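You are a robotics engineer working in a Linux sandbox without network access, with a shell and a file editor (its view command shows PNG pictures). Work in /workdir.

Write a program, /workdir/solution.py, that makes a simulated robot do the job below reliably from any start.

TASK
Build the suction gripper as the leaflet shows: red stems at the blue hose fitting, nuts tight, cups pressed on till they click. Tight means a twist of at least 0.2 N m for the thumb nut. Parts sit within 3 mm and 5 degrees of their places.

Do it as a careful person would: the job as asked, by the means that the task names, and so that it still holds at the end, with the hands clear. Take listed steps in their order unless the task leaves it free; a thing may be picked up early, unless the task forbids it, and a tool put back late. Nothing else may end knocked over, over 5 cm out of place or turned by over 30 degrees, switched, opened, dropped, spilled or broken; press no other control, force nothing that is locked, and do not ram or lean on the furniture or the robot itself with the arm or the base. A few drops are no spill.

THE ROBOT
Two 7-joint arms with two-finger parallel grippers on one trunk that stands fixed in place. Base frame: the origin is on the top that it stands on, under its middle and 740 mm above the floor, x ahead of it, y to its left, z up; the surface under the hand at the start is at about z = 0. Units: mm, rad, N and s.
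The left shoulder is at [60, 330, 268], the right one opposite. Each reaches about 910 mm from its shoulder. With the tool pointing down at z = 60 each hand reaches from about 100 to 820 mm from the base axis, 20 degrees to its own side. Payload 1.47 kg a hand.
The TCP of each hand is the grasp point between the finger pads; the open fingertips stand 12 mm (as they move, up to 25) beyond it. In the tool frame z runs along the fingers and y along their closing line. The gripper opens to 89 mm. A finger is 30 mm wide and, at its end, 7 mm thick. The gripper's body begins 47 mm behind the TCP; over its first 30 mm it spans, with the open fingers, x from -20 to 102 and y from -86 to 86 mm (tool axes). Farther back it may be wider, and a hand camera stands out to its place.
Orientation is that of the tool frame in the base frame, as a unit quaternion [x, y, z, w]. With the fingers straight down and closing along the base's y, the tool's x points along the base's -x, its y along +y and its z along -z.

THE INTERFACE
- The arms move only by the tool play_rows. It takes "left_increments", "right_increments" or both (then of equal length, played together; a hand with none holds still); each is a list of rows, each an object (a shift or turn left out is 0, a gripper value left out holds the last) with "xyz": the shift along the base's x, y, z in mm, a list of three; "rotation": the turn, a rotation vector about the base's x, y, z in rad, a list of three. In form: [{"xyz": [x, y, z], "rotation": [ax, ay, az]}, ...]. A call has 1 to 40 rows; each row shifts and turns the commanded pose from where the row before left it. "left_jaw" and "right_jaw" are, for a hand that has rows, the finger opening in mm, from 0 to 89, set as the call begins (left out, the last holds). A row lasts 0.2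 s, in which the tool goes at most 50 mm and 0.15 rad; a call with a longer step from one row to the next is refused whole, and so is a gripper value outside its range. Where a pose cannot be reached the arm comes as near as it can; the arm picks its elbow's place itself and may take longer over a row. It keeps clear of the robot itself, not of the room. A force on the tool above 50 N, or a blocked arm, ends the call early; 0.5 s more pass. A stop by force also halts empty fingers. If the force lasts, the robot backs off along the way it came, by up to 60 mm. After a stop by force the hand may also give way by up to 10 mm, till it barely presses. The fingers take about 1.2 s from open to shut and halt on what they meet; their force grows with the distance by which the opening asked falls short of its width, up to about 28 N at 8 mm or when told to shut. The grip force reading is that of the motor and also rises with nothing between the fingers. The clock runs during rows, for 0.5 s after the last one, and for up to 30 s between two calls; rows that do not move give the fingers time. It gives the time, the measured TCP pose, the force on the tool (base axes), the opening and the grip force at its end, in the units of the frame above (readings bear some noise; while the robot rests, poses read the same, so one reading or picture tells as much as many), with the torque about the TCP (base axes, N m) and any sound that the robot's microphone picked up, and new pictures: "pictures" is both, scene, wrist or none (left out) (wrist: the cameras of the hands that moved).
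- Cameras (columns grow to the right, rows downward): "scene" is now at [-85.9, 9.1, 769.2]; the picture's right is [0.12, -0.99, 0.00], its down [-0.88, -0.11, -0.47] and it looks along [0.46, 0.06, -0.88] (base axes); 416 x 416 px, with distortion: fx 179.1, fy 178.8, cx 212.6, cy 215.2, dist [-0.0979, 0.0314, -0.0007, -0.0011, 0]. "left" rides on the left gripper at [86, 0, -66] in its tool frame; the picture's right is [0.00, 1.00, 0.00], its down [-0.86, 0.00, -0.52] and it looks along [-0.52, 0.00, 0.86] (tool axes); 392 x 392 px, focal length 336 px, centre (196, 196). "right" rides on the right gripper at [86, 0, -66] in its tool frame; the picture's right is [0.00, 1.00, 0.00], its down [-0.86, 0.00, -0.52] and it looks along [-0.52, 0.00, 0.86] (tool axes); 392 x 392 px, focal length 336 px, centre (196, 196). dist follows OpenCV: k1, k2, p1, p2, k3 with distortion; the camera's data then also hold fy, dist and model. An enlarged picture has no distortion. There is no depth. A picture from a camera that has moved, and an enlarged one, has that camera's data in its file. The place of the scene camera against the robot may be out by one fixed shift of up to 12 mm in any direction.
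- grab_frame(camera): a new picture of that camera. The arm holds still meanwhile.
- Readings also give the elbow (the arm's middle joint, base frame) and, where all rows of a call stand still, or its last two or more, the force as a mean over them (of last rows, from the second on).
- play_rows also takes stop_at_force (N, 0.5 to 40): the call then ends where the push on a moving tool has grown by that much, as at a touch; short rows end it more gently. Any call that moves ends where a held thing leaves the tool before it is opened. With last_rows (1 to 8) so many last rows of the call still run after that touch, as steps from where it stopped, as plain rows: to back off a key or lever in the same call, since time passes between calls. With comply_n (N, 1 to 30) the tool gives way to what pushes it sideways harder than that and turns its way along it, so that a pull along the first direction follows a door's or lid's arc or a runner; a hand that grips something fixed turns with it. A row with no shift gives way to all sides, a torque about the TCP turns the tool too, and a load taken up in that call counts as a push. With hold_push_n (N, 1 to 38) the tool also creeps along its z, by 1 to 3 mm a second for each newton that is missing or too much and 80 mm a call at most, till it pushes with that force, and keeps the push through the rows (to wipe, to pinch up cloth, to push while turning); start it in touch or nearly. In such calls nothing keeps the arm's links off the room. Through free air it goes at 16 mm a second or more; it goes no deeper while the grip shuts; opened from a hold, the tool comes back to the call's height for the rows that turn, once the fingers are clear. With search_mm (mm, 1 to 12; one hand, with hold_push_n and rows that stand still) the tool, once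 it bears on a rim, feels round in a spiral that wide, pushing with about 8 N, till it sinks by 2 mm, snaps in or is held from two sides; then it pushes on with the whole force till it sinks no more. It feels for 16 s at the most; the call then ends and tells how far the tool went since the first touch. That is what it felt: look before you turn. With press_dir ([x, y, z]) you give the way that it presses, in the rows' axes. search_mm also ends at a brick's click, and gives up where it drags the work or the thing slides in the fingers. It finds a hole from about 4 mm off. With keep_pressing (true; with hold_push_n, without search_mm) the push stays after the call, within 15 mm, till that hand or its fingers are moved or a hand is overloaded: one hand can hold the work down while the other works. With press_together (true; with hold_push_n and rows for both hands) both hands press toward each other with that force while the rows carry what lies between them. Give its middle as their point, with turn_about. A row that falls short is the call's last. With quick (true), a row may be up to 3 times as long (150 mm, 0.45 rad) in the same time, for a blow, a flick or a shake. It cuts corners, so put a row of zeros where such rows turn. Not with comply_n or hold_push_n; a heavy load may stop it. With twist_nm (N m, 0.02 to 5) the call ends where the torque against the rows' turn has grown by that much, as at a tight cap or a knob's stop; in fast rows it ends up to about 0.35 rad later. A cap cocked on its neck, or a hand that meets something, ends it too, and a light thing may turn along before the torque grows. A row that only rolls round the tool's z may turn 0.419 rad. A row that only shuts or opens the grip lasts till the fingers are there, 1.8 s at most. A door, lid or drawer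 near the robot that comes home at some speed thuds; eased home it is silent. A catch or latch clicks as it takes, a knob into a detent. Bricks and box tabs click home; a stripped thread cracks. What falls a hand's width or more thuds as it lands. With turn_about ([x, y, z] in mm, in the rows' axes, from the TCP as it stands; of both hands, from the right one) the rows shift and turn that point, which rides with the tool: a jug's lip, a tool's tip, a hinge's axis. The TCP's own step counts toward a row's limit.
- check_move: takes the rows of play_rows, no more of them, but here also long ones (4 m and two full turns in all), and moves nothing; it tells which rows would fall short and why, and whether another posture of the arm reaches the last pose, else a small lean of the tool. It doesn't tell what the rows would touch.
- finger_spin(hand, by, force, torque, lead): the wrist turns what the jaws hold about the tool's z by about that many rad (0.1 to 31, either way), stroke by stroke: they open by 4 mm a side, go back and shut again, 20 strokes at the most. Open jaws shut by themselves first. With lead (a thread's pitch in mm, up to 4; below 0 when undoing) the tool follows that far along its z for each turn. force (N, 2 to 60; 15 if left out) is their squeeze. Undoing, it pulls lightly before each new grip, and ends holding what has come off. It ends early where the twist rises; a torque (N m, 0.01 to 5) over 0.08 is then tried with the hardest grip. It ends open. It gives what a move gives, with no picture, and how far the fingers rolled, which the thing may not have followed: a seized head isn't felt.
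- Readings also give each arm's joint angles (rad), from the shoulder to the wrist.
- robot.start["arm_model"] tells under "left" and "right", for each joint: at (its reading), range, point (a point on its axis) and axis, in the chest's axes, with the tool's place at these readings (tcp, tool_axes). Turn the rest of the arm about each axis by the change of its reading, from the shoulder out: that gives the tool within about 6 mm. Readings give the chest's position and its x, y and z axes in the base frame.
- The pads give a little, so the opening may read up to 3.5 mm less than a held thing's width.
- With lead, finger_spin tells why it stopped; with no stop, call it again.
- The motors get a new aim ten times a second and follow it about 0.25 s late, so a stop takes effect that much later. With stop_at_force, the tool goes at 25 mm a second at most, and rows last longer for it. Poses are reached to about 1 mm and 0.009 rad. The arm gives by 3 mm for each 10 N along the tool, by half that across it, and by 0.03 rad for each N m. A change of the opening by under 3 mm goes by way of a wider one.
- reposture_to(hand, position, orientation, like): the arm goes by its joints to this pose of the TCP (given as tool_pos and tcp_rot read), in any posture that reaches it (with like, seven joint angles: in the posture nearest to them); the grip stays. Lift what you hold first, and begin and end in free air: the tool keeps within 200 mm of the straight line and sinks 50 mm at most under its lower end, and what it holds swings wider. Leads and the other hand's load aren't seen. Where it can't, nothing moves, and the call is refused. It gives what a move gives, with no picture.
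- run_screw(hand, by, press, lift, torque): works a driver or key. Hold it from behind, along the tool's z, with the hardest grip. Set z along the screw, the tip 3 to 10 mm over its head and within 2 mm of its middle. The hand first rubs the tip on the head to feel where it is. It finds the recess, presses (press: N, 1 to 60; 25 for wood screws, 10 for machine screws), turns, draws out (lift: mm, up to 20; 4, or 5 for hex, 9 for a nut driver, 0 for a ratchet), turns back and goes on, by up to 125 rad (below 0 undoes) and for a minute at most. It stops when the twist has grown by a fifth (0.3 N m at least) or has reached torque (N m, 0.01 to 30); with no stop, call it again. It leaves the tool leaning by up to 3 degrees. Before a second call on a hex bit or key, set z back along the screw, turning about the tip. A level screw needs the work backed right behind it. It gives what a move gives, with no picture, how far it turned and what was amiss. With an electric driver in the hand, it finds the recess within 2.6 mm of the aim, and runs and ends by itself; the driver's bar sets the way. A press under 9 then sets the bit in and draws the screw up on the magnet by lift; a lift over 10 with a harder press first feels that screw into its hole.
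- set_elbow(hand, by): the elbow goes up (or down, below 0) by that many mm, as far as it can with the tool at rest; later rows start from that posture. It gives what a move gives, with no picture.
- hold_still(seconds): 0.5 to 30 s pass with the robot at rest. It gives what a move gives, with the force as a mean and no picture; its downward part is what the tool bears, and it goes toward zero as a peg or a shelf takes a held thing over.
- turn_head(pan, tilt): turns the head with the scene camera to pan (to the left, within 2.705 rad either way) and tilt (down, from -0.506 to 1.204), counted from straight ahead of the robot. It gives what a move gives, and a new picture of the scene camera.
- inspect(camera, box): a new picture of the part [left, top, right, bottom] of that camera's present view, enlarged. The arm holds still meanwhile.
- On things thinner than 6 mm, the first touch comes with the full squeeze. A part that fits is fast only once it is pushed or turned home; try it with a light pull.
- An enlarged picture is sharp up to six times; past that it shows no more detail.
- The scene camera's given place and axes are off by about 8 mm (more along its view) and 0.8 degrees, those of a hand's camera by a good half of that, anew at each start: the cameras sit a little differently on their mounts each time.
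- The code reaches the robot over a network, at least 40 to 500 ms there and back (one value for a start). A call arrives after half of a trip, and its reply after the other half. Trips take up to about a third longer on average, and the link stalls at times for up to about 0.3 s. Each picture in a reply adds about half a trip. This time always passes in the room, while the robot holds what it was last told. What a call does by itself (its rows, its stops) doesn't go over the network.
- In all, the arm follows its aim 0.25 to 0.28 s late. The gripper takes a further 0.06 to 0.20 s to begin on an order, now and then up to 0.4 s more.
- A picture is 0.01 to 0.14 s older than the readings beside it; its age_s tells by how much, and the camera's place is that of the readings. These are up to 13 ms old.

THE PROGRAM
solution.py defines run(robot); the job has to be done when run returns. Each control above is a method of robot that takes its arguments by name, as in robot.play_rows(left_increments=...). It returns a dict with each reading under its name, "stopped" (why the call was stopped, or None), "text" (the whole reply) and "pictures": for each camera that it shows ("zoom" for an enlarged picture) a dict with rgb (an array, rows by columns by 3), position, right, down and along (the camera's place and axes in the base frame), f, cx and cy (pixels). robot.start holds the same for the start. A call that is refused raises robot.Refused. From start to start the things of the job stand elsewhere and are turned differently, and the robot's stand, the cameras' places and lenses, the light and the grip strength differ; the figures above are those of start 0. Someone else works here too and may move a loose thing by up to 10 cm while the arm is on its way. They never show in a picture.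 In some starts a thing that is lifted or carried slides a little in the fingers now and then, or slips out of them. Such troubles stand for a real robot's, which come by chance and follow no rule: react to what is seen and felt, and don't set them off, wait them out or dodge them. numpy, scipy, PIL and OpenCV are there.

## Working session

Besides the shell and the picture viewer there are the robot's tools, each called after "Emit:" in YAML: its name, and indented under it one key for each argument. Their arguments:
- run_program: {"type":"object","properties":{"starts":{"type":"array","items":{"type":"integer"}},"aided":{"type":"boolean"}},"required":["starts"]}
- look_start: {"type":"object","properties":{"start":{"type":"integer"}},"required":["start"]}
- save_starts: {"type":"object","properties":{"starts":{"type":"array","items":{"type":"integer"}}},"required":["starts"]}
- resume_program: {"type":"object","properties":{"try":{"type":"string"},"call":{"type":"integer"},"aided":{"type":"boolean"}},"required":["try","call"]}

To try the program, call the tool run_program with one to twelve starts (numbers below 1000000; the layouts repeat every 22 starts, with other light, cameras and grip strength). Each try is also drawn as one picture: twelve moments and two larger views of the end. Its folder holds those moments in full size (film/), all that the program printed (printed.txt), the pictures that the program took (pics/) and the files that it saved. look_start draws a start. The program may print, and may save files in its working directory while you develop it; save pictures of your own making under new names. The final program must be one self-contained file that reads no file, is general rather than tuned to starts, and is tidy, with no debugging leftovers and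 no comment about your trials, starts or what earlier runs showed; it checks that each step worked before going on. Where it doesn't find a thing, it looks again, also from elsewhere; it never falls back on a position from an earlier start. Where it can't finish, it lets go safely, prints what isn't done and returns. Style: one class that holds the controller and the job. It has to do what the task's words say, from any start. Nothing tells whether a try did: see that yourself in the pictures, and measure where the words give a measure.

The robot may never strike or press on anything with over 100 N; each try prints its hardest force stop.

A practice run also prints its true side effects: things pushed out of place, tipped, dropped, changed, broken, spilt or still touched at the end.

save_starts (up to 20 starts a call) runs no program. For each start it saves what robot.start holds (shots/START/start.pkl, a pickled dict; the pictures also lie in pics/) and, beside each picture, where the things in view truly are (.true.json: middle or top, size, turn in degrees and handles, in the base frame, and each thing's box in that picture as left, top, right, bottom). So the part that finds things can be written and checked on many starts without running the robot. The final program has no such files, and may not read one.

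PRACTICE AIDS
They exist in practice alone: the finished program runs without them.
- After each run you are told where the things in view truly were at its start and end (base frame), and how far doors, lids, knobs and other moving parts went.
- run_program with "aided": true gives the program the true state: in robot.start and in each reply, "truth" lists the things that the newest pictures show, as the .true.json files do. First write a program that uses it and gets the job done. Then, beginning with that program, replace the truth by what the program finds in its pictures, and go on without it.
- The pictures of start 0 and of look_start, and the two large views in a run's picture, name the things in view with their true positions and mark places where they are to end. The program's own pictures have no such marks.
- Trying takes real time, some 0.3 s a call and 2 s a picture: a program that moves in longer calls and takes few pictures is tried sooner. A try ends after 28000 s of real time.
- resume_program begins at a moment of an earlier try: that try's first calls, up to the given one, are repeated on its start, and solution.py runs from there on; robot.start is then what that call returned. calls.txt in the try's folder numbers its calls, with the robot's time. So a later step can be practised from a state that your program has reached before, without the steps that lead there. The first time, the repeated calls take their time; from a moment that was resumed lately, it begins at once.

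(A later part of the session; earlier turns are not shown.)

```bash
cd /workdir && cat src/h_track.py src/i_handle.py src/j_job.py
```

```text
    def survey(self):
        """Ties the head's camera to the manifold, and looks over the bench with it."""
        middle = np.r_[self.manifold[:2], PLATE_Z]
        for hand in SHOULDER:
            self.make_room(hand, middle)
        view = self.look_from_head(middle, 170)
        seen = find_ports(view, self.manifold)
        if seen is not None:
            self.scene_shift = self.scene_shift + np.r_[self.manifold[:2] - seen[:2], 0]
        view = self.look_from_head(on_floor_plan(self.leaflet, 40, 0, 110), 280)
        self.leaflet = find_leaflet(view, self.manifold, self.leaflet)
        self.fixed = fixed_points(self.manifold, self.leaflet)
        self.board = find_board(self.look_from_head(on_floor_plan(self.manifold, 280, 0, 0), 300), self.manifold, self.leaflet)
        for view in self.head_views():
            self.note(view)

    def head_views(self):
        for x in (0, 350, -350):
            for y in (-130, 120):
                yield self.look_from_head(on_floor_plan(self.manifold, x, y, 0), 215)

    # ------------------------------------------------------------------------ keeping track of the loose parts
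    def taken(self):
        return [*self.fitted.values(), *(carried(part, *self.measured(hand)) for hand, part in self.held.items() if part)]

    def is_loose(self, part):
        return any(other is part for other in self.loose)

    def forget(self, part):
        self.loose = [other for other in self.loose if other is not part]

    def in_sight(self, view, part, share=0.9):
        points = part_points(part)
        shown = in_picture(view, project(view, points), 3) & ~behind_fingers(view, points)
        shown &= ~out_of_sight(view.at, points + UP, self.manifold, self.leaflet)
        return shown.mean() > share

    def note(self, view, thorough=False):
        """Brings the list of loose parts up to date with a picture."""
        close = hasattr(view, "tool")
        error = 4.0 if close else 8.0
        seen = detect(view, KIT, self.manifold, self.leaflet, self.taken(), thorough)
        for part in list(self.loose):
            alike = [other for other in seen if other.kind == part.kind and separation(other, part) < 22]
            again = min(alike, key=lambda other: separation(other, part), default=None)
            seen = [other for other in seen if other is not again]
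            if again is not None and again.score > (0.3 if KINDS[part.kind].hue is not None else 0.5):
                moved = np.linalg.norm(again.at - part.at) > 3 * error
                if again.score > 0.62 and (moved or error <= part.error) and self.in_sight(view, again, 0.7):
                    vars(part).update(vars(again), error=error)
            elif close and self.in_sight(view, part) and (KINDS[part.kind].hue is None or filling(part, view) < 0.2):
                covers = [other for other in self.loose + self.taken() if other is not part and other.kind != "bar"]
                if part.kind == "bar" or not any(crosses(view.at, part.at, other) for other in covers):
                    self.forget(part)
        for part in seen:
            if part.score > {"grey stem": 0.68, "bar": 0.62}.get(part.kind, 0.55) - 0.13 * thorough:
                part.error = error
                self.loose.append(part)
        if close and self.board is not None and self.in_sight(view, self.board, 0.3):
            board = fit_part(self.board, [view], (4, 4, 0.02, 0.002, 0.002, 0.03), reaches=(8, 5, 3, 2))
            self.board = board if board.score > 0.4 else self.board

    def go_and_look(self, hand, place, distance, yaw=None, unlike=None, radius=None):
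        """A view of the place, taken near this yaw and from another side than the view `unlike`; None if there is none."""
        self.make_room(OTHER[hand], place)
        yaw, now = self.pose(hand)[3] if yaw is None else yaw, self.pose(hand)[3]
        jaw = 89 if self.held[hand] is None else None
        boxes, points, options = self.boxes(hand, jaw), self.obstacles(hand), []
        for far in (1.0, 1.25, 1.55):
            for pitch in (0.0, -0.3, 0.3, -0.55):
                for aside in YAWS - np.pi:
                    axes = tool_axes(yaw + aside, pitch)
                    along = axes @ CAMERA_AXES[:, 2]
                    eye = place - distance * far * along
                    pose = np.r_[eye - axes @ CAMERA_AT, yaw + aside, pitch]
                    if strain(hand, pose) < 0.92 and (unlike is None or along @ unit(place - unlike.at) < 0.91):
                        swing = abs(wrist_roll(hand, pose) - wrist_roll(hand, np.r_[pose[:3], now, 0]))
                        cost = 0.6 * abs(aside) + 0.15 * swing + 2 * abs(pitch) + 3 * far + 2 * strain(hand, pose) ** 2
                        options.append((cost, pose, eye))
        failed = []
        for _, pose, eye in sorted(options, key=lambda option: option[0]):
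            ring = place + [[0, 0, 6], [7, 0, 0], [-7, 0, 0], [0, 7, 0], [0, -7, 0]]
            if place[2] < PLATE_Z and out_of_sight(eye, ring, self.manifold, self.leaflet).sum() > 1:
                continue
            if len(failed) < 8 and all(np.linalg.norm(eye - other) > 60 for other in failed):
                if lowest(boxes, pose) > 72 and gaps(boxes, pose, points).min() > 12:
                    if self.travel(hand, pose, jaw):
                        return self.look(hand, place if radius else None, radius)
                    failed.append(eye)
        return None

    def nearest_hand(self, place):
        return min(SHOULDER, key=lambda hand: abs(np.linalg.norm((place - SHOULDER[hand])[:2]) - 330))

    def look_about(self, place, thorough=False):
        first = self.nearest_hand(place)
        for hand in (first, OTHER[first]):
            view = self.held[hand] is None and self.go_and_look(hand, place, 330)
            if view:
                return self.note(view, thorough)

    def search(self, kind, near):
        """Looks for a part of this kind: round `near`, from the head, and then all over the bench with the hands."""
        def known():
            return any(part.kind == kind for part in self.loose)

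        for thorough in (False, True):
            if near is not None:
                self.look_about(near * [1, 1, 0], True)
            if not known():
                for hand in SHOULDER:
                    self.make_room(hand, np.r_[self.manifold[:2], PLATE_Z])
            for view in () if known() else self.head_views():
                self.note(view, thorough or near is not None)
                if known():
                    return
            side = 1 if kind in ("filter", "cup") else -1
            rows = ((-200, 0, 170), (-280, -100, 90))[thorough]
            places = [on_floor_plan(self.manifold, side * x, y, 0) for k, x in enumerate((230, 460, 0, -230, -460, 660, -660))
                      for y in rows[::(1, -1)[k % 2]]]
            for place in places:
                if known():
                    return
                self.look_about(place, thorough or near is not None)
        if not known():
            raise RuntimeError(f"no {kind} is to be found")

    def examine(self, part, hand, yaw=None):
        """Measures a part and its neighbours from two sides. Returns whether it is there."""
        distance, views = 290 if part.kind == "bar" else 185, []
        yaws = [None, None] if yaw is None else [yaw + 0.9 * np.sign(wrap(self.pose(hand)[3] - yaw)), yaw]
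        for yaw in yaws:
            unlike = views[0] if views else None
            view = self.go_and_look(hand, part.at, distance, yaw, unlike) or self.go_and_look(OTHER[hand], part.at, distance, None, unlike)
            if view is None:
                self.forget(part)
            else:
                self.note(view)
            if not self.is_loose(part):
                return False
            views.append(view)
        for other in self.loose:
            near = min(separation(other, part), separation(part, other)) < 85
            if other is part or near and all(self.in_sight(view, other, 0.7) for view in views):
                found = locate(other, views)
                if found.score > (0.55 if KINDS[other.kind].hue is None else 0.45):
                    vars(other).update(vars(found))
                elif other is part:
                    self.forget(part)
        return self.is_loose(part)

    # ------------------------------------------------------------------------ taking and setting down
    def best_grip(self, part, seat, hands=SHOULDER, but=()):
        """A grip in which the part can go straight to its seat; without a seat, one to set it down better."""
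        upright = tilt_of(part) < 0.2
        if seat is not None and not upright:
            return None
        pitches = (0.0,) if seat is not None else (0.0, -0.25, 0.25, -0.45, 0.45) if upright else np.arange(-6, 11) / 10
        width, options = KINDS[part.kind].width, []
        if seat is not None:
            hands = [hand for hand in hands if self.seat_pose(hand, self.nominal_hold(part.kind), seat) is not None]
        for cost, pose in grips_on(part, pitches):
            if seat is None and not upright:
                ways = ways_down(relative(part, pose[:3], axes_of(pose)))
                cost += ways[0][0] if ways else np.inf
            for hand in hands:
                effort = max(strain(hand, pose), strain(hand, backed_off(pose, 50)))
                if effort < 0.95 and cost < np.inf:
                    swing = abs(wrist_roll(hand, pose) - wrist_roll(hand, self.pose(hand)))
                    away = np.linalg.norm(pose[:2] - SHOULDER[hand][:2])
                    options += [(cost + 2 * effort ** 2 + 0.1 * swing + away / 500 + extra, hand, pose, width + spare)
                                for spare, extra in ((15, 0.0), (7, 0.8))]
        points = {hand: self.obstacles(hand, [part, *but], arm=False) for hand in hands}
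        best = None
        for cost, hand, pose, jaw in sorted(options, key=lambda option: option[0]):
            if best is not None and cost > best.cost:
                break
            if any(h == hand and np.linalg.norm((pose - p) * [1, 1, 1, 0, 60]) < 14 and abs(wrap(pose[3] - p[3])) < 0.4
                   for h, p in self.failed_grips):
                continue
            room = room_at(hand_boxes(width, jaw), pose, points[hand], -axes_of(pose)[:, 2])
            cost += 4 / (1 + max(room, 0)) - 4 / 11 if room < 10 else 0
            if room >= 0 and (best is None or cost < best.cost):
                best = Record(cost=cost, hand=hand, pose=pose, jaw=jaw)
        return best

    def nominal_hold(self, kind):
        _, pose = next(grips_on(make_part(kind, UP * height_of(kind) / 2, np.eye(3)), (0.0,)))
        return relative(make_part(kind, UP * height_of(kind) / 2, np.eye(3)), pose[:3], axes_of(pose))

    def take(self, part, grip):
        """Grips the part and lifts it. Returns whether the hand holds it."""
        hand, pose, width = grip.hand, grip.pose, KINDS[part.kind].width
        way, tip = -axes_of(pose)[:, 2], np.array([0, 0, fingertip(width)])
        back = 45 if part.kind.endswith("stem") else 32
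        self.failed_grips.append((hand, pose))
        if not self.travel(hand, backed_off(pose, back), grip.jaw, [pose]):
            return False
        view = self.look(hand, *(() if part.kind == "bar" else (part.at, 45)))
        again = fit_part(part, [view], (1.0, 1.0, 0.2, 0.01, 0.01, 0.01), reaches=(2, 1.2, 1))
        if again.score < min(0.4, 0.6 * part.score):
            self.failed_grips.pop()
            part.error = 8.0
            self.note(self.look(hand))
            self.glide(hand, backed_off(pose, 90))
            return False
        pose = np.r_[pose[:3] + (again.at - part.at) * [1, 1, 0], pose[3:]]
        if self.close_in(hand, pose, tip, way, (9, 0), stop_at_force=4):
            self.glide(hand, backed_off(pose, 90))
            part.error = 8.0
            return False
        self.set_jaw(hand, 0)
        held = relative(again, *self.measured(hand))
        held.at[1] = 0.0
        self.forget(part)
        if not width - 5 < self.width(hand) < width + 3:
            self.let_go(hand, grip.jaw + 6, way)
            part.error = 8.0
            self.loose.append(part)
            return False
        self.held[hand] = held
        self.shift(hand, 6 * UP, 3)
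        self.glide(hand, backed_off(self.pose(hand), back), 15)
        if not self.check_held(hand):
            return False
        self.failed_grips = []
        return True

    def check_held(self, hand):
        """Measures anew how the part sits in the fingers. Returns whether it is still there."""
        held = self.held[hand]
        if held is not None and self.width(hand) > KINDS[held.kind].width - 5:
            expected = carried(held, *self.measured(hand))
            view = self.look(hand, *(() if held.kind == "bar" else (expected.at, 16 + 0.6 * height_of(held.kind))))
            expected = carried(held, *view.tool)
            fits = [fit_part(expected, [view], slack, view.tool[1], reaches) for slack, reaches in (
                ((0.4, 0.2, 0.4, 0.005, 0.02, 0.005), (1.5, 1.2, 1)), ((4, 0.3, 4, 0.01, 0.2, 0.01), (8, 6, 4, 3, 2, 1.2, 1)))]
            best = fits[int(fits[1].score > fits[0].score + 0.08)]
            self.held[hand] = relative(best, *view.tool)
            self.held[hand].score = best.score
            return True
        self.lost_at, self.held[hand] = self.measured(hand)[0], None
        return False

    def let_go(self, hand, jaw, way=UP, distance=45):
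        self.set_jaw(hand, jaw)
        self.held[hand] = None
        self.shift(hand, 12 * way, 6)
        self.shift(hand, (distance - 12) * way, 17)

    def free_spots(self, hand, held, but=()):
        """(pose of the tool, place) for setting the held part down on the open bench, the best first."""
        boxes = hand_boxes(KINDS[held.kind].width, KINDS[held.kind].width + 14)
        points = self.obstacles(hand, but, arm=False)
        low = np.vstack([points[points[:, 2] < 90][:, :2], *self.cluttered])
        local = np.mgrid[-420:421:30, -300:151:30].reshape(2, -1)
        places = on_floor_plan(self.manifold, *local, 0)
        places = places[places[:, 0] > 110]
        space = cKDTree(low).query(places[:, :2])[0] - (95 if held.kind == "bar" else 0)
        here, options = self.measured(hand)[0], []
        for place, clear in zip(places[space > 50], space[space > 50]):
            reach = [np.linalg.norm((place - shoulder)[:2]) for shoulder in SHOULDER.values()]
            cost = np.linalg.norm(place - here) / 500 + 60 / min(clear, 110) + sum(max(0, 290 - r, r - 560) for r in reach) / 80
            options.append((cost, place))
        spots = []
        for cost, place in sorted(options, key=lambda option: option[0])[:25]:
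            for extra, pitch, height in ways_down(held)[:3]:
                for yaw in YAWS[::2]:
                    pose = np.r_[place[:2] - (tool_axes(yaw, pitch) @ held.at)[:2], height, yaw, pitch]
                    swing = abs(wrist_roll(hand, pose) - wrist_roll(hand, self.pose(hand)))
                    roll = max(0.0, abs(wrist_roll(hand, pose)) - 1.0) * (abs(pitch) > 0.3)
                    if strain(hand, pose) < 0.85:
                        spots.append((cost + extra + 2 * strain(hand, pose) ** 2 + 0.1 * swing + roll, pose, place))
        for _, pose, place in sorted(spots, key=lambda spot: spot[0]):
            if all(np.linalg.norm(place[:2] - other) > 45 for other in self.cluttered) and room_at(boxes, pose, points, UP) > 10:
                yield pose, place

    def set_down(self, hand):
        """Sets the held part down on bare bench, as upright as the grip allows."""
        bare, tries = None, 0
        for pose, place in self.free_spots(hand, self.held[hand]):
            tries += 1
            if tries > 12 or self.held[hand] is None:
                break
            if bare is None or np.linalg.norm(bare - place) > 1:
                view = self.go_and_look(hand, place, 260, pose[3])
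                if view is None or not is_bare(view, place, self.taken()):
                    self.cluttered.append(place[:2])
                    continue
                bare = place
            if not self.travel(hand, pose + [0, 0, 30, 0, 0], onward=[pose]) or not self.check_held(hand):
                if self.width(hand) < KINDS[self.held[hand].kind].width - 5 if self.held[hand] else True:
                    break
                continue
            held = self.held[hand]
            _, pitch, height = min(ways_down(held) or [(0, *pose[[4, 2]])], key=lambda way: way[0] + 5 * abs(way[1] - pose[4]))
            pose = np.r_[pose[:2], height, pose[3], pitch]
            self.glide(hand, pose + [0, 0, 7, 0, 0], 12)
            self.shift(hand, UP * (height - 0.7 - self.measured(hand)[0][2]), 1.2, stop_at_force=2)
            part = carried(held, *self.measured(hand))
            part.at[2], part.error = hang(part.kind, part.axes), 8.0
            self.let_go(hand, KINDS[part.kind].width + 14, unit(UP - axes_of(pose)[:, 2]), 60)
            self.loose.append(part)
            return
        if self.check_held(hand):
            raise RuntimeError(f"there is no free place to set a {self.held[hand].kind} down")

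    def in_the_way(self, part, seat):
        """A loose part that lies on this one, or that keeps the fingers from it."""
        near = [other for other in self.loose if other is not part and other.kind != "bar" and separation(other, part) < 70]
        for other in near if part.kind == "bar" else ():
            local = np.abs((part_points(other) - part.at) @ part.axes)
            if np.any(np.all(local[:, :2] < np.add(KINDS["bar"].half, 4), 1)):
                return other
        if near and self.best_grip(part, seat) is None and (part.kind == "bar" or self.best_grip(part, None) is None):
            return next((other for other in near if self.best_grip(part, None, but=[other])), near[0])
        return None

    def fetch(self, seat):
        """Takes a part for this seat, first moving and turning it, or what is in its way, as needed. Returns the hand."""
        blocker = examined = None
        for _ in range(24):
            if not any(part.kind == seat.kind for part in self.loose):
                self.search(seat.kind, self.lost_at)
            self.lost_at = None
            part = blocker or min((part for part in self.loose if part.kind == seat.kind),
                                  key=lambda part: np.linalg.norm(part.at - seat.at) + 300 * (0.3 * work_left(tilt_of(part)) / 9 - part.score))
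            aim, blocker = None if blocker else seat, None
            if part is not examined or part.error > 1:
                grip, examined = self.best_grip(part, aim) or self.best_grip(part, None), part
                if not self.examine(part, grip.hand if grip else self.nearest_hand(part.at), grip and grip.pose[3]):
                    self.lost_at = part.at
                    continue
            blocker = self.in_the_way(part, aim)
            if blocker:
                continue
            grip = aim and self.best_grip(part, aim)
            if grip:
                if self.take(part, grip):
                    return grip.hand
                continue
            grip = self.best_grip(part, None)
            if grip is None:
                self.failed_grips, part.score = [], part.score - 0.5
            elif self.take(part, grip):
                self.set_down(grip.hand)
        raise RuntimeError(f"no {seat.kind} could be picked up")

    # ------------------------------------------------------------------------ putting the parts in
    def seat_pose(self, hand, held, seat, yaws=None):
        """The best tool pose that has the held part in its seat, or None."""
        width, points = KINDS[held.kind].width, self.obstacles(hand, arm=False)
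        axis = held.axes[:, 2] * -np.sign(held.axes[2, 2])
        pitch, best = np.arctan2(axis[0], -axis[2]), (np.inf, None)
        if yaws is None:
            yaws = heading(seat.axes[:, 0]) + (np.array([0, np.pi]) if seat.kind == "bar" else YAWS)
        for yaw in yaws:
            pose = np.r_[seat.at - tool_axes(yaw, pitch) @ held.at, yaw, pitch]
            effort = max(strain(hand, pose), strain(hand, pose + [0, 0, seat.entry + 15, 0, 0]))
            roll = wrist_roll(hand, pose)
            cost = 2 * effort ** 2 + 0.1 * abs(roll - wrist_roll(hand, self.pose(hand))) + abs(roll) * (seat.kind == "nut")
            if effort < 0.92 and cost < best[0]:
                room = room_at(hand_boxes(width, width + 9), pose, points, UP)
                if room > -1:
                    best = min(best, (cost + 3 / (2 + min(room, 10)), pose), key=lambda option: option[0])
        return best[1]

    def above_seat(self, hand, seat):
        """How far the held part is above its seat, and how far beside it."""
        off = carried(self.held[hand], *self.measured(hand)).at - seat.at
        return off[2], np.hypot(*off[:2])

    def bring(self, hand, seat):
        """Carries the held part to just above where it enters. Returns whether it got there."""
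        pose = self.seat_pose(hand, self.held[hand], seat)
        there = pose is not None and self.travel(hand, pose + [0, 0, seat.entry + 14, 0, 0], onward=[pose])
        if not self.check_held(hand) or not there:
            return False
        held = self.held[hand]
        skew = np.arctan(held.axes[1, 0] / held.axes[0, 0]) if seat.kind == "bar" else 0.0
        pose = self.seat_pose(hand, held, seat, [pose[3] + skew])
        if pose is None or abs(pose[4]) > 0.25:
            return False
        foot = held.at + [0, 0, height_of(held.kind) / 2]
        return not self.close_in(hand, pose, foot, UP, seat.entry + np.array([8, 4, 1.5]), stop_at_force=5)

    def lower(self, hand, seat, force=4.0):
        """Lowers the held part till it bears; returns how far it then is above its seat."""
        self.shift(hand, -UP * (self.above_seat(hand, seat)[0] + 2), 1.5, stop_at_force=force)
        return self.above_seat(hand, seat)[0]

    def press(self, hand, force, rows=4, **options):
        return self.play(hand, [(np.zeros(3), np.zeros(3))] * rows, hold_push_n=force, **options)

    def put_in(self, hand, seat):
        if self.lower(hand, seat) > 1.2:
            self.press(hand, 8, search_mm=3)
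        else:
            self.press(hand, 8)
        return self.above_seat(hand, seat)[0] < 1.2

    def install(self, number, seat):
        for _ in range(5):
            hand = self.fetch(seat)
            if self.bring(hand, seat) and self.put_in(hand, seat):
                self.let_go(hand, KINDS[seat.kind].width + 9, UP, max(45, seat.entry + 20))
                self.fitted[number] = seat
                if self.is_seated(hand, seat):
                    return
            elif self.held[hand] is not None:
                self.shift(hand, UP * max(5.0, seat.entry + 15 - self.above_seat(hand, seat)[0]), 5)
                self.set_down(hand)
        raise RuntimeError(f"a {seat.kind} would not go into its place")

    def is_seated(self, hand, seat):
        view = self.look(hand, *(() if seat.kind == "bar" else (seat.at, 50)))
        return True

    def build(self):
        self.find_bench()
        for hand in sorted(SHOULDER, key=lambda hand: np.linalg.norm(self.pose(hand)[:2] - self.manifold[:2])):
            self.calibrate(hand)
        self.survey()
        for number, seat in enumerate(seats_on(self.manifold)):
            self.install(number, seat)
```

```bash
cd /workdir && cat src/d_parts.py src/e_detect.py
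```

```text
# ---------------------------------------------------------------------------- the parts' shapes
# A part is a record of its kind, the place of its middle and its axes (z runs from its foot to its top).
def make_part(kind, at, axes):
    return Record(kind=kind, at=np.array(at, float), axes=np.array(axes, float), score=0.0, error=1.0)


def height_of(kind):
    return KINDS[kind].profile[-1][0]


def radius_of(kind):
    return max(r for _, r in KINDS[kind].profile)


def tilt_of(part):
    """The angle from upright; filters and bars are alike at both ends."""
    up = part.axes[2, 2]
    return np.arccos(np.clip(abs(up) if part.kind in ("filter", "bar") else up, -1, 1))


def carried(part, at, axes):
    """A part known in the frame (at, axes), in the base frame."""
    return make_part(part.kind, at + axes @ part.at, axes @ part.axes)


def relative(part, at, axes):
    return make_part(part.kind, (part.at - at) @ axes, axes.T @ part.axes)


def hang(kind, axes):
    """How far the part's lowest point is below its middle."""
    if KINDS[kind].half:
        return np.abs(axes[2]) @ [*KINDS[kind].half, SLAB_Z / 2]
    z, r = np.array(KINDS[kind].profile, float).T
    return np.max(r * np.hypot(*axes[2, :2]) - (z - z[-1] / 2) * axes[2, 2])


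@lru_cache(None)
def surface(kind):
    """Points on a part, about its middle."""
    if KINDS[kind].half:
        slab = block_points((0, 0, 0), *KINDS[kind].half, (-SLAB_Z / 2, 0, SLAB_Z / 2), 5)
        pegs = [tube_points((x, y, SLAB_Z / 2), (x, y, SLAB_Z / 2 + 7), 4, 4)
                for x in (-84, -28, 28, 84) for y in (-32, 32) if kind == "board"]
        return np.vstack([slab] + pegs)
    z, r = np.array(KINDS[kind].profile, float).T
    corners = [(a, b) for a, b, c, d in zip(z, r, np.r_[0, r[:-1]], np.r_[r[1:], 0]) if b >= max(c, d)]
    rings = corners + [(a, np.interp(a, z, r)) for a in np.arange(0, z[-1], 5)] + [(0, r[0] / 2), (z[-1], r[-1] / 2)]
    return np.array([b * level(t) + UP * (a - z[-1] / 2) for a, b in rings
                     for t in np.linspace(0, 2 * np.pi, max(8, int(1.6 * b)), endpoint=False)])


def part_points(part):
    return part.at + surface(part.kind) @ part.axes.T


def circle(radius, z, spacing):
    """Points of a level circle, their tangents and their outward directions."""
    angles = np.linspace(0, 2 * np.pi, max(10, int(2 * np.pi * radius / spacing)), endpoint=False)
    out = np.c_[np.cos(angles), np.sin(angles), 0 * angles]
    return radius * out + UP * z, np.cross(UP, out), out


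def slab_edges(kind, eye, spacing):
    half, lines = KINDS[kind].half, []
    for k in (0, 1):
        for side in (1, -1):
            out, along = side * np.eye(3)[k], np.eye(3)[1 - k]
            steps = np.arange(1 - half[1 - k], half[1 - k], spacing * (1, 3)[k])
            for z in (SLAB_Z / 2, -SLAB_Z / 2)[:1 + int(eye @ out > half[k] + 0.15 * eye[2])]:
                points = out * half[k] + UP * z + np.outer(steps, along)
                lines.append((points, along + 0 * points, out + 0 * points))
    for x, r in KINDS[kind].holes:
        for depth in (0.0, CHAMFER):
            points, tangents, out = circle(r + CHAMFER - depth, SLAB_Z / 2 - depth, spacing * 1.5)
            lines.append((points + [x, 0, 0], tangents, out))
    return [np.vstack(column) for column in zip(*lines)]


def turned_edges(kind, eye, spacing, grey):
    """Outline of a turned part as seen from `eye`; with `grey`, also the edges within the outline."""
    z, r = np.array(KINDS[kind].profile, float).T
    z = z - z[-1] / 2
    normals = unit(np.vstack([[0, -1], np.c_[np.diff(z), -np.diff(r)], [0, 1]]))
    lines = []
    for i in range(len(z)):
        before, after = normals[i], normals[i + 1]
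        if before[0] * after[1] - before[1] * after[0] > 0:
            points, tangents, out = circle(r[i], z[i], spacing)
            lines.append((points, tangents, out * (before + after)[0] + UP * (before + after)[1]))
        if i + 1 < len(z) and z[i + 1] - z[i] > 1.2:
            cosine = (r[i] - after[1] * (eye[2] - z[i]) / after[0]) / max(np.hypot(*eye[:2]), 1e-6)
            for side in (1, -1) if abs(cosine) < 1 else ():
                out = level(heading(eye) + side * np.arccos(cosine))
                a, b = r[i] * out + UP * z[i], r[i + 1] * out + UP * z[i + 1]
                count = int(np.linalg.norm(np.cross(b - a, unit(eye))) / spacing) + 1
                points = a + np.outer((np.arange(count) + 0.5) / count, b - a)
                lines.append((points, unit(b - a) + 0 * points, out * after[0] + UP * after[1] + 0 * points))
    if KINDS[kind].hue is None:
        lines += [circle(1.5, z[-1], spacing / 2)]
    points, tangents, out = [np.vstack(column) for column in zip(*lines)]
    steps = np.geomspace(0.4, 2.2 * max(z[-1], r.max()), 22)
    q = points[:, None] + unit(eye - points)[:, None] * (steps if grey else np.r_[steps, -steps])[:, None]
    hidden = (np.hypot(q[..., 0], q[..., 1]) < np.interp(q[..., 2], z, r) - 0.08) & (np.abs(q[..., 2]) < z[-1] - 0.05)
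    shown = ~hidden.any(1)
    return points[shown], tangents[shown], out[shown]


def edges_of(part, view, spacing=1.5, grey=False):
    """Points on the part's visible edges, with the outward normals across the line of sight."""
    eye = (view.at - part.at) @ part.axes
    if KINDS[part.kind].half:
        points, tangents, out = slab_edges(part.kind, eye, spacing)
    else:
        points, tangents, out = turned_edges(part.kind, eye, spacing, grey or KINDS[part.kind].hue is None)
    normals = unit(np.cross(points - eye, tangents))
    normals *= np.where((normals * out).sum(1) < 0, -1, 1)[:, None]
    return part.at + points @ part.axes.T, normals @ part.axes.T


def behind_box(eye, points, low, high):
    d = points - eye
    d[np.abs(d) < 1e-9] = 1e-9
    a, b = (low - eye) / d, (high - eye) / d
    enter, leave = np.minimum(a, b).max(1), np.maximum(a, b).min(1)
    return (enter < leave) & (enter < 1) & (leave > 0)


def behind_fingers(view, points):
    if not hasattr(view, "tool"):
        return np.zeros(len(points), bool)
    at, axes = view.tool
    eye, points = (view.at - at) @ axes, (points - at) @ axes
    points[:, 1] = np.abs(points[:, 1])
    fingers = hand_boxes(view.width - 0.8, view.width + 1.0)[:2]
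    return np.any([behind_box(eye * [1, 0, 1], points, *box) for box in fingers], 0)


# ---------------------------------------------------------------------------- seeing the parts
def colour_of(view):
    """Hue (0 red, pi/2 yellow, -pi/2 blue), saturation and chroma of each pixel, with the colour cast taken out."""
    if "colour" not in view.cache:
        rgb = cv2.GaussianBlur(view.rgb, (0, 0), 0.6)
        pixels = rgb[::4, ::4].reshape(-1, 3) + 1
        plain = pixels[(np.ptp(pixels, axis=1) < 0.25 * pixels.max(1)) & (pixels.max(1) > 35)]
        if len(plain) > 100:
            rgb = rgb / np.median(plain / plain.mean(1, keepdims=True), 0)
        u, v = rgb[..., 0] - rgb[..., 1], rgb[..., :2].mean(2) - rgb[..., 2]
        chroma = np.hypot(u, v)
        view.cache["colour"] = np.arctan2(v, u), chroma / (rgb.mean(2) + 10), chroma
    return view.cache["colour"]


def likeness(view, kind):
    """The image in which the kind's edges are sought: 1 on its colour and 0 elsewhere, or brightness if it is grey."""
    if KINDS[kind].hue is None:
        return log_grey(view)
    if kind not in view.cache:
        hue, saturation, chroma = colour_of(view)
        gate = np.clip((0.55 - np.abs(wrap(hue - KINDS[kind].hue))) / 0.25, 0, 1)
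        strongest, vivid = [cv2.dilate(image * gate, np.ones((5, 5))) for image in (chroma, saturation)]
        mask = np.clip(chroma * gate / (strongest + 1), 0, 0.85) / 0.85 * np.clip((vivid - 0.15) / 0.2, 0, 1)
        view.cache[kind] = mask.astype(np.float32)
    return view.cache[kind]


def filling(part, view):
    """The share of the part's face that has its colour in the picture."""
    points = part.at + surface(part.kind) * (0.6, 0.6, 0.9) @ part.axes.T
    pixels = project(view, points)
    pixels = pixels[in_picture(view, pixels) & ~behind_fingers(view, points)]
    if not len(pixels):
        return 0.0
    hue, saturation, _ = [image[tuple(np.round(pixels).astype(int).T[::-1])] for image in colour_of(view)]
    if KINDS[part.kind].hue is None:
        return np.mean(saturation < 0.25)
    return np.mean((saturation > 0.2) * np.clip((0.26 - np.abs(wrap(hue - KINDS[part.kind].hue))) / 0.12, 0, 1))


def seek_edges(part, view, reach, grey=False):
    """For each edge point in sight: how far out (mm) the picture's edge lies, and how clear it is (0 to 1)."""
    grey = grey or KINDS[part.kind].hue is None
    points, normals = edges_of(part, view, grey=grey)
    pixels = project(view, points)
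    shown = in_picture(view, pixels, 2) & ~behind_fingers(view, points)
    if shown.sum() < 8:
        return None
    points, normals, pixels = points[shown], normals[shown], pixels[shown]
    outward = project(view, points + normals) - pixels
    scale = np.median(np.linalg.norm(outward, axis=1))
    step = max(0.5 / scale, reach / 20)
    offsets = np.arange(-1, 1.001, 1 / (np.ceil(reach / step) + 4)) * (np.ceil(reach / step) + 4) * step
    places = pixels[:, None] + offsets[:, None] * outward[:, None]
    aside = outward[:, None, ::-1] * [1, -1] * max(0.4, 0.8 / scale)
    image = log_grey(view) if grey else likeness(view, part.kind)
    lines = np.mean([sample(image, places + k * aside) for k in (-1, 0, 1)], 0)
    slope = -ndimage.gaussian_filter1d(lines, 1.5, axis=1, order=1, mode="nearest") / (step * scale)
    slope = np.abs(slope) if grey else slope
    clear = np.clip(slope * max(1.0, 2 * step * scale) / (0.025 if grey else 0.1), 0, None)
    peak = (slope[:, 1:-1] >= slope[:, :-2]) & (slope[:, 1:-1] > slope[:, 2:])
    k = 1 + np.argmax(peak * np.minimum(clear, 1 + 0.1 * clear)[:, 1:-1] * np.exp(-(offsets[1:-1] / reach) ** 2), 1)
    rows = np.arange(len(k))
    a, b, c = slope[rows, k - 1], slope[rows, k], slope[rows, k + 1]
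    offset = offsets[k] + step * np.clip(0.5 * (c - a) / np.maximum(2 * b - a - c, 1e-9), -0.5, 0.5)
    clear = np.clip(1.4 * clear[rows, k] - 0.4, 0, 1) * peak[rows, k - 1]
    return Record(points=points, normals=normals, offset=offset, pixel=1 / scale, share=shown.mean(), clear=clear,
                  borne=clear * np.exp(-0.5 * (offset / (0.45 + 0.45 / scale)) ** 2))


def agreement(part, views):
    """The share of the part's edges that the pictures bear out, if its colour is right too."""
    scores = []
    for view in views:
        edges = seek_edges(part, view, 1.5)
        if edges is None:
            scores.append(0.0)
            continue
        score = edges.borne.mean()
        if part.kind == "bar":
            inner = np.abs((edges.points - part.at) @ part.axes[:, 1]) < radius_of("bar") - 0.5
            score = np.sqrt(edges.borne[inner].mean() * edges.borne[~inner].mean()) if 0 < inner.mean() < 1 else 0.0
        scores.append(score * min(1.0, edges.share / 0.5) * min(1.0, filling(part, view) / 0.75))
    return float(np.mean(scores))


def fit_part(start, views, slack, frame=np.eye(3), reaches=(4, 3, 2, 1.2, 1)):
    """Moves a part onto its edges in the views. `slack`: the expected shifts and turns along the axes of `frame`."""
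    part = make_part(start.kind, start.at, start.axes)
    stiffness = np.diag(1 / np.asarray(slack, float) ** 2)
    for reach in reaches:
        found = [e for e in (seek_edges(part, view, reach) for view in views) if e is not None]
        if not found:
            return part
        jacobian = np.vstack([np.c_[e.normals @ frame, np.cross(e.points - part.at, e.normals) @ frame] for e in found])
        offset, clear, spread = np.concatenate(
            [[e.offset, e.clear, 0 * e.offset + 0.25 * reach + 0.2 * e.pixel] for e in found], 1)
        moved = np.r_[(part.at - start.at) @ frame, rotvec(part.axes @ start.axes.T) @ frame]
        change = np.zeros(6)
        for _ in range(5):
            weight = 0.15 * clear / (spread ** 2 + (offset - jacobian @ change) ** 2 * 2)
            change = np.linalg.solve(jacobian.T * weight @ jacobian + stiffness,
                                     jacobian.T @ (weight * offset) - stiffness @ moved)
        part.at, part.axes = part.at + frame @ change[:3], turn(frame @ change[3:]) @ part.axes
    part.score = agreement(part, views)
    return part


RESTING = (30, 30, 0.02, 0.002, 0.002, 1)


def resting_axes(kind, lying=True):
    tilts = KINDS[kind].tilts[:None if lying else 1]
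    return [turn(UP * yaw) @ turn([0, tilt, 0]) for tilt in tilts
            for yaw in np.arange(0, np.pi if kind == "filter" else 2 * np.pi, np.pi / 8 if np.sin(tilt) > 0.1 else 7)]


def slope_maps(view, kind, shrink):
    """Edge directions for matching: signed for a colour, doubled in angle for grey."""
    if (kind, shrink) not in view.cache:
        image = likeness(view, kind)
        size = len(image) // shrink
        image = cv2.resize(image[:size * shrink, :size * shrink], (size, size), interpolation=cv2.INTER_AREA)
        slope = (cv2.Sobel(image, cv2.CV_32F, 1, 0) + 1j * cv2.Sobel(image, cv2.CV_32F, 0, 1)) / 8
        length = np.abs(slope) + 1e-9
        field = (slope / length) ** 2 * length / (length + 0.025) if KINDS[kind].hue is None else -slope / (length + 0.08)
        view.cache[kind, shrink] = np.pad(ndimage.gaussian_filter(field, 0.6).astype(np.complex64), 200)
    return view.cache[kind, shrink]


def match(view, kind, pixel, reach, floor, lying=True):
    """For each way to rest on `floor`, the best place within `reach` pixels of `pixel`; the best first."""
    distance = np.linalg.norm(on_plane(view, pixel, floor + 10) - view.at)
    shrink = max(1, int(0.9 * view.f / distance))
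    field, n = slope_maps(view, kind, shrink), int(np.clip(reach / shrink, 1, 60))
    found = []
    for axes in resting_axes(kind, lying):
        z = floor + hang(kind, axes)
        points, normals = edges_of(make_part(kind, on_plane(view, pixel, z), axes), view, 2.0)
        pixels = project(view, points)
        outward = unit(project(view, points + normals) - pixels) @ [1, -1j]
        spots = np.clip(np.round((pixels + 0.5) / shrink - 0.5).astype(int) + 200, n, len(field) - n - 1)
        total = np.zeros((2 * n + 1, 2 * n + 1), np.complex64)
        for (u, v), way in zip(spots, outward ** (2 if KINDS[kind].hue is None else 1)):
            total += field[v - n:v + n + 1, u - n:u + n + 1] * np.complex64(way)
        v, u = np.unravel_index(np.argmax(total.real), total.shape)
        part = make_part(kind, on_plane(view, pixel + shrink * np.array([u - n, v - n]), z), axes)
        part.score = total.real[v, u] / len(spots)
        found.append(part)
    return sorted(found, key=lambda part: -part.score)


def candidates(view, kind):
    """(pixel, reach) of the places in a picture where a turned part of this kind may be."""
    if KINDS[kind].hue is None:
        busy = np.abs(slope_maps(view, kind, 1))[200:-200, 200:-200] > 0.5
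        return [(np.array([u + 20.0, v + 20.0]), 20) for u in range(0, len(busy), 40) for v in range(0, len(busy), 40)
                if busy[max(v - 8, 0):v + 48, max(u - 8, 0):u + 48].sum() > 25]
    count, labels, stats, middles = cv2.connectedComponentsWithStats((likeness(view, kind) > 0.5).astype(np.uint8))
    found = []
    for k in range(1, count):
        scale = view.f / np.linalg.norm(on_plane(view, middles[k], 10) - view.at)
        area = stats[k, cv2.CC_STAT_AREA] / (scale ** 2 * np.pi * radius_of(kind) ** 2)
        if 0.3 < area < 7:
            rows, columns = np.nonzero(labels == k)
            ends = np.c_[columns, rows][[columns.argmin(), columns.argmax(), rows.argmin(), rows.argmax()]]
            inward = ends + unit(middles[k] - ends) * scale * radius_of(kind)
            found += [(p, 9 * scale) for p in ([middles[k]] if area < 1.7 else [middles[k], *inward])]
    return found


def find_bars(view, middle, half):
    def rate(flat):
        down, across = np.gradient(flat.astype(np.float32))
        length = np.hypot(down, across) + 1e-9
        strength = length / (length + 0.03)
        lines = strength * (down ** 2 - across ** 2) / length ** 2
        sides = [np.maximum(box_mean(lines, 2, 104, 0, 0, y), 0) for y in (12, -12)]
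        holes = np.mean([box_mean(strength, 2, r, r, x) for x, r in KINDS["bar"].holes], 0)
        plain = np.mean([box_mean(strength, 2, 16, 6, x) for x in (-66, 0, 66)], 0)
        return np.sqrt(sides[0] * sides[1]) * np.maximum(holes - plain, 0)

    bars = []
    for rating, pose in scan(view, [log_grey(view)], middle, half, SLAB_Z, 2.0, np.arange(0, np.pi, 0.035), rate)[:40]:
        at = np.r_[pose[:2], SLAB_Z / 2]
        if rating > 0.05 and all(np.linalg.norm(at - other.at) > 22 for other in bars):
            bars.append(fit_part(make_part("bar", at, turn(UP * pose[2])), [view], RESTING))
    return bars


def out_of_sight(eye, points, manifold, leaflet):
    """Whether the points lie in or behind the manifold or the leaflet."""
    hidden = np.zeros(len(points), bool)
    slope = np.arctan2(LEAFLET_DEPTH, LEAFLET_Z)
    for pose, lean, low, high in ((manifold, 0, (-110, -50, 27), (110, 50, PLATE_Z)), (manifold, 0, (-62, -62, 0), (62, 62, 27)),
                                  (manifold, 0, (110, -9, 29), (144, 9, 47)),
                                  (leaflet, slope, (0, -LEAFLET_HALF, -40), (90, LEAFLET_HALF, 285))):
        axes, at = turn(UP * pose[2]) @ turn([0, lean, 0]), np.r_[pose[:2], 0]
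        hidden |= behind_box((eye - at) @ axes, (points - at) @ axes, np.array(low), np.array(high))
    return hidden


def on_bench(points, manifold):
    """Whether the points lie on the stretch of bench where the kit is laid out."""
    local = (points - np.r_[manifold[:2], 0]) @ turn(UP * manifold[2])
    return (np.abs(local[..., 0]) < 760) & (np.abs(local[..., 1]) < 380)


def crosses(eye, point, part):
    """Whether the line of sight to a point runs through a part."""
    return np.linalg.norm(np.cross(part_points(part) - eye, unit(point - eye)), axis=1).min() < 3.0


def separation(part, other):
    """The distance from a part's middle to another's; a bar counts along its whole length."""
    local = (part.at - other.at) @ other.axes
    return np.linalg.norm(local - [np.clip(local[0], -95, 95) * (other.kind == "bar"), 0, 0])


def merit(part):
    """The score, less a little for the rarer ways to lie."""
    return part.score - (tilt_of(part) > 0.5) * (0.02 if part.kind == "cup" else 0.15)


def find_board(view, manifold, leaflet):
    """The pale parts board, if the picture shows it."""
    x, y = KINDS["board"].half
    rims = [((x / 2 - 4, 0), (i * x / 2, j * y), (0, 4 * j)) for i, j in CORNERS]
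    rims += [((0, y / 2 - 4), (i * x, j * y / 2), (4 * i, 0)) for i, j in CORNERS]

    def rate(flat):
        steps = [box_mean(flat, 4, *size, *np.subtract(place, out)) - box_mean(flat, 4, *size, *np.add(place, out))
                 for size, place, out in rims]
        slope = np.hypot(*np.gradient(flat))
        return np.sqrt(np.clip(steps, 0, 0.15)).mean(0) * (1.3 - box_mean(np.minimum(slope / 0.06, 1), 4, x - 12, y - 12))

    middle = on_plane(view, view.centre, SLAB_Z)
    boards = []
    for _, pose in scan(view, [log_grey(view)], middle, 280, SLAB_Z, 4.0, np.arange(0, np.pi, 0.05), rate)[:60]:
        board = make_part("board", np.r_[pose[:2], SLAB_Z / 2], turn(UP * pose[2]))
        if out_of_sight(view.at, part_points(board), manifold, leaflet).mean() < 0.15:
            boards.append(fit_part(board, [view], RESTING, reaches=(7, 5, 3, 2)))
    return max((board for board in boards if board.score > 0.55), key=merit, default=None)


def detect(view, kinds, manifold, leaflet, taken=(), thorough=False):
    """The loose parts of these kinds that a picture shows, the surest first. `taken`: the parts that aren't loose."""
    found = []
    for kind in kinds:
        if kind == "bar":
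            corners = on_plane(view, np.array([[0.2, 0.25], [0.8, 0.25], [0.2, 0.8], [0.8, 0.8]]) * len(view.rgb), SLAB_Z)
            middle = corners.mean(0)
            bars = find_bars(view, middle, min(1.3 * np.linalg.norm(corners - middle, axis=1).max(), 260))
            found += [bar for bar in bars if out_of_sight(view.at, part_points(bar), manifold, leaflet).mean() < 0.3]
            continue
        for pixel, reach in candidates(view, kind):
            over = (on_plane(view, pixel, PLATE_Z + 6) - np.r_[manifold[:2], 0]) @ turn(UP * manifold[2])
            floor = PLATE_Z * np.all(np.abs(over[:2]) < PLATE_HALF)
            place = on_plane(view, pixel, floor + min(height_of(kind) / 2, 12))[None]
            if np.linalg.norm(place - view.at) > 1100 or not on_bench(place, manifold)[0]:
                continue
            if out_of_sight(view.at, place, manifold, leaflet)[0] or behind_fingers(view, place)[0]:
                continue
            guesses = match(view, kind, pixel, reach, floor, thorough or KINDS[kind].hue is not None)
            found += [fit_part(guess, [view], RESTING) for guess in guesses[:4] if guess.score > max(0.2, 0.8 * guesses[0].score)]
    kept = []
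    for part in sorted(found, key=lambda part: -merit(part)):
        alike = [other for other in [*taken, *kept] if other.kind == part.kind]
        before = [other for other in [*taken, *kept] if other.kind != "bar" or any(other is t for t in taken)]
        if part.score < 0.3 or any(separation(part, other) < 1.6 * radius_of(part.kind) for other in alike):
            continue
        if part.kind == "bar" or merit(part) > 0.75 or not any(crosses(view.at, part.at, other) for other in before):
            kept.append(part)
    return kept


def locate(part, views):
    """A part's pose from views on different sides, whatever it rests on and however it lies."""
    if KINDS[part.kind].half:
        return fit_part(part, views, (8, 8, 2, 0.01, 0.02, 0.1), part.axes, reaches=(6, 4, 3, 2, 1.2, 1))
    floor, guesses = part.at[2] - hang(part.kind, part.axes), [part]
    for view in views[-2:]:
        reach = 12 * view.f / np.linalg.norm(part.at - view.at)
        for z in (0.0, SLAB_Z) if floor < 25 else (floor,):
            guesses += match(view, part.kind, project(view, part.at), reach, z)[:4]
    fits = sorted((fit_part(guess, views, (5, 5, 3, 0.15, 0.15, 0.3)) for guess in guesses), key=lambda p: -p.score)

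    def support(fit):
        inner = [edges.borne for edges in (seek_edges(fit, view, 1.5, grey=True) for view in views) if edges is not None]
        sunk = max(0.0, hang(fit.kind, fit.axes) - fit.at[2] - 1)
        return merit(fit) + 0.6 * np.mean([borne.mean() for borne in inner] or [0]) - 0.1 * sunk

    best = max((fit for fit in fits if fit.score >= fits[0].score - 0.15), key=support)
    if np.sin(tilt_of(best)) < 0.2:
        upright = make_part(best.kind, best.at, np.diag([1, *np.sign(best.axes[2, [2, 2]])]))
        upright = fit_part(upright, views, (5, 5, 3, 0.002, 0.002, 1), reaches=(2, 1.2, 1))
        best = upright if upright.score > best.score - 0.1 else best
    for z in (0.0, SLAB_Z, PLATE_Z):
        if abs(best.at[2] - hang(best.kind, best.axes) - z) < 1.8:
            best.at[2] = z + hang(best.kind, best.axes)
            best = fit_part(best, views, RESTING, reaches=(1.2, 1))
    return best


def is_bare(view, place, taken):
    """Whether the picture shows plain bench round a place."""
    grey, places, seen = top_view(view, log_grey(view), (*place[:2], 0), 44, 44, 0, 1.0)
    points = places.reshape(-1, 3)
    seen = seen.ravel() & (np.linalg.norm(points - place, axis=1) < 44) & ~behind_fingers(view, points)
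    for part in taken:
        if np.linalg.norm(part.at - view.at) < 200:
            seen &= cKDTree(rays(view, project(view, part_points(part)))).query(unit(points - view.at))[0] > 0.04
    seen = ndimage.binary_erosion(seen.reshape(grey.shape), iterations=4)
    slope = ndimage.gaussian_gradient_magnitude(grey, 1.0)
    return seen.sum() > 2000 and np.sum(slope[seen] > 0.04) < 12
```

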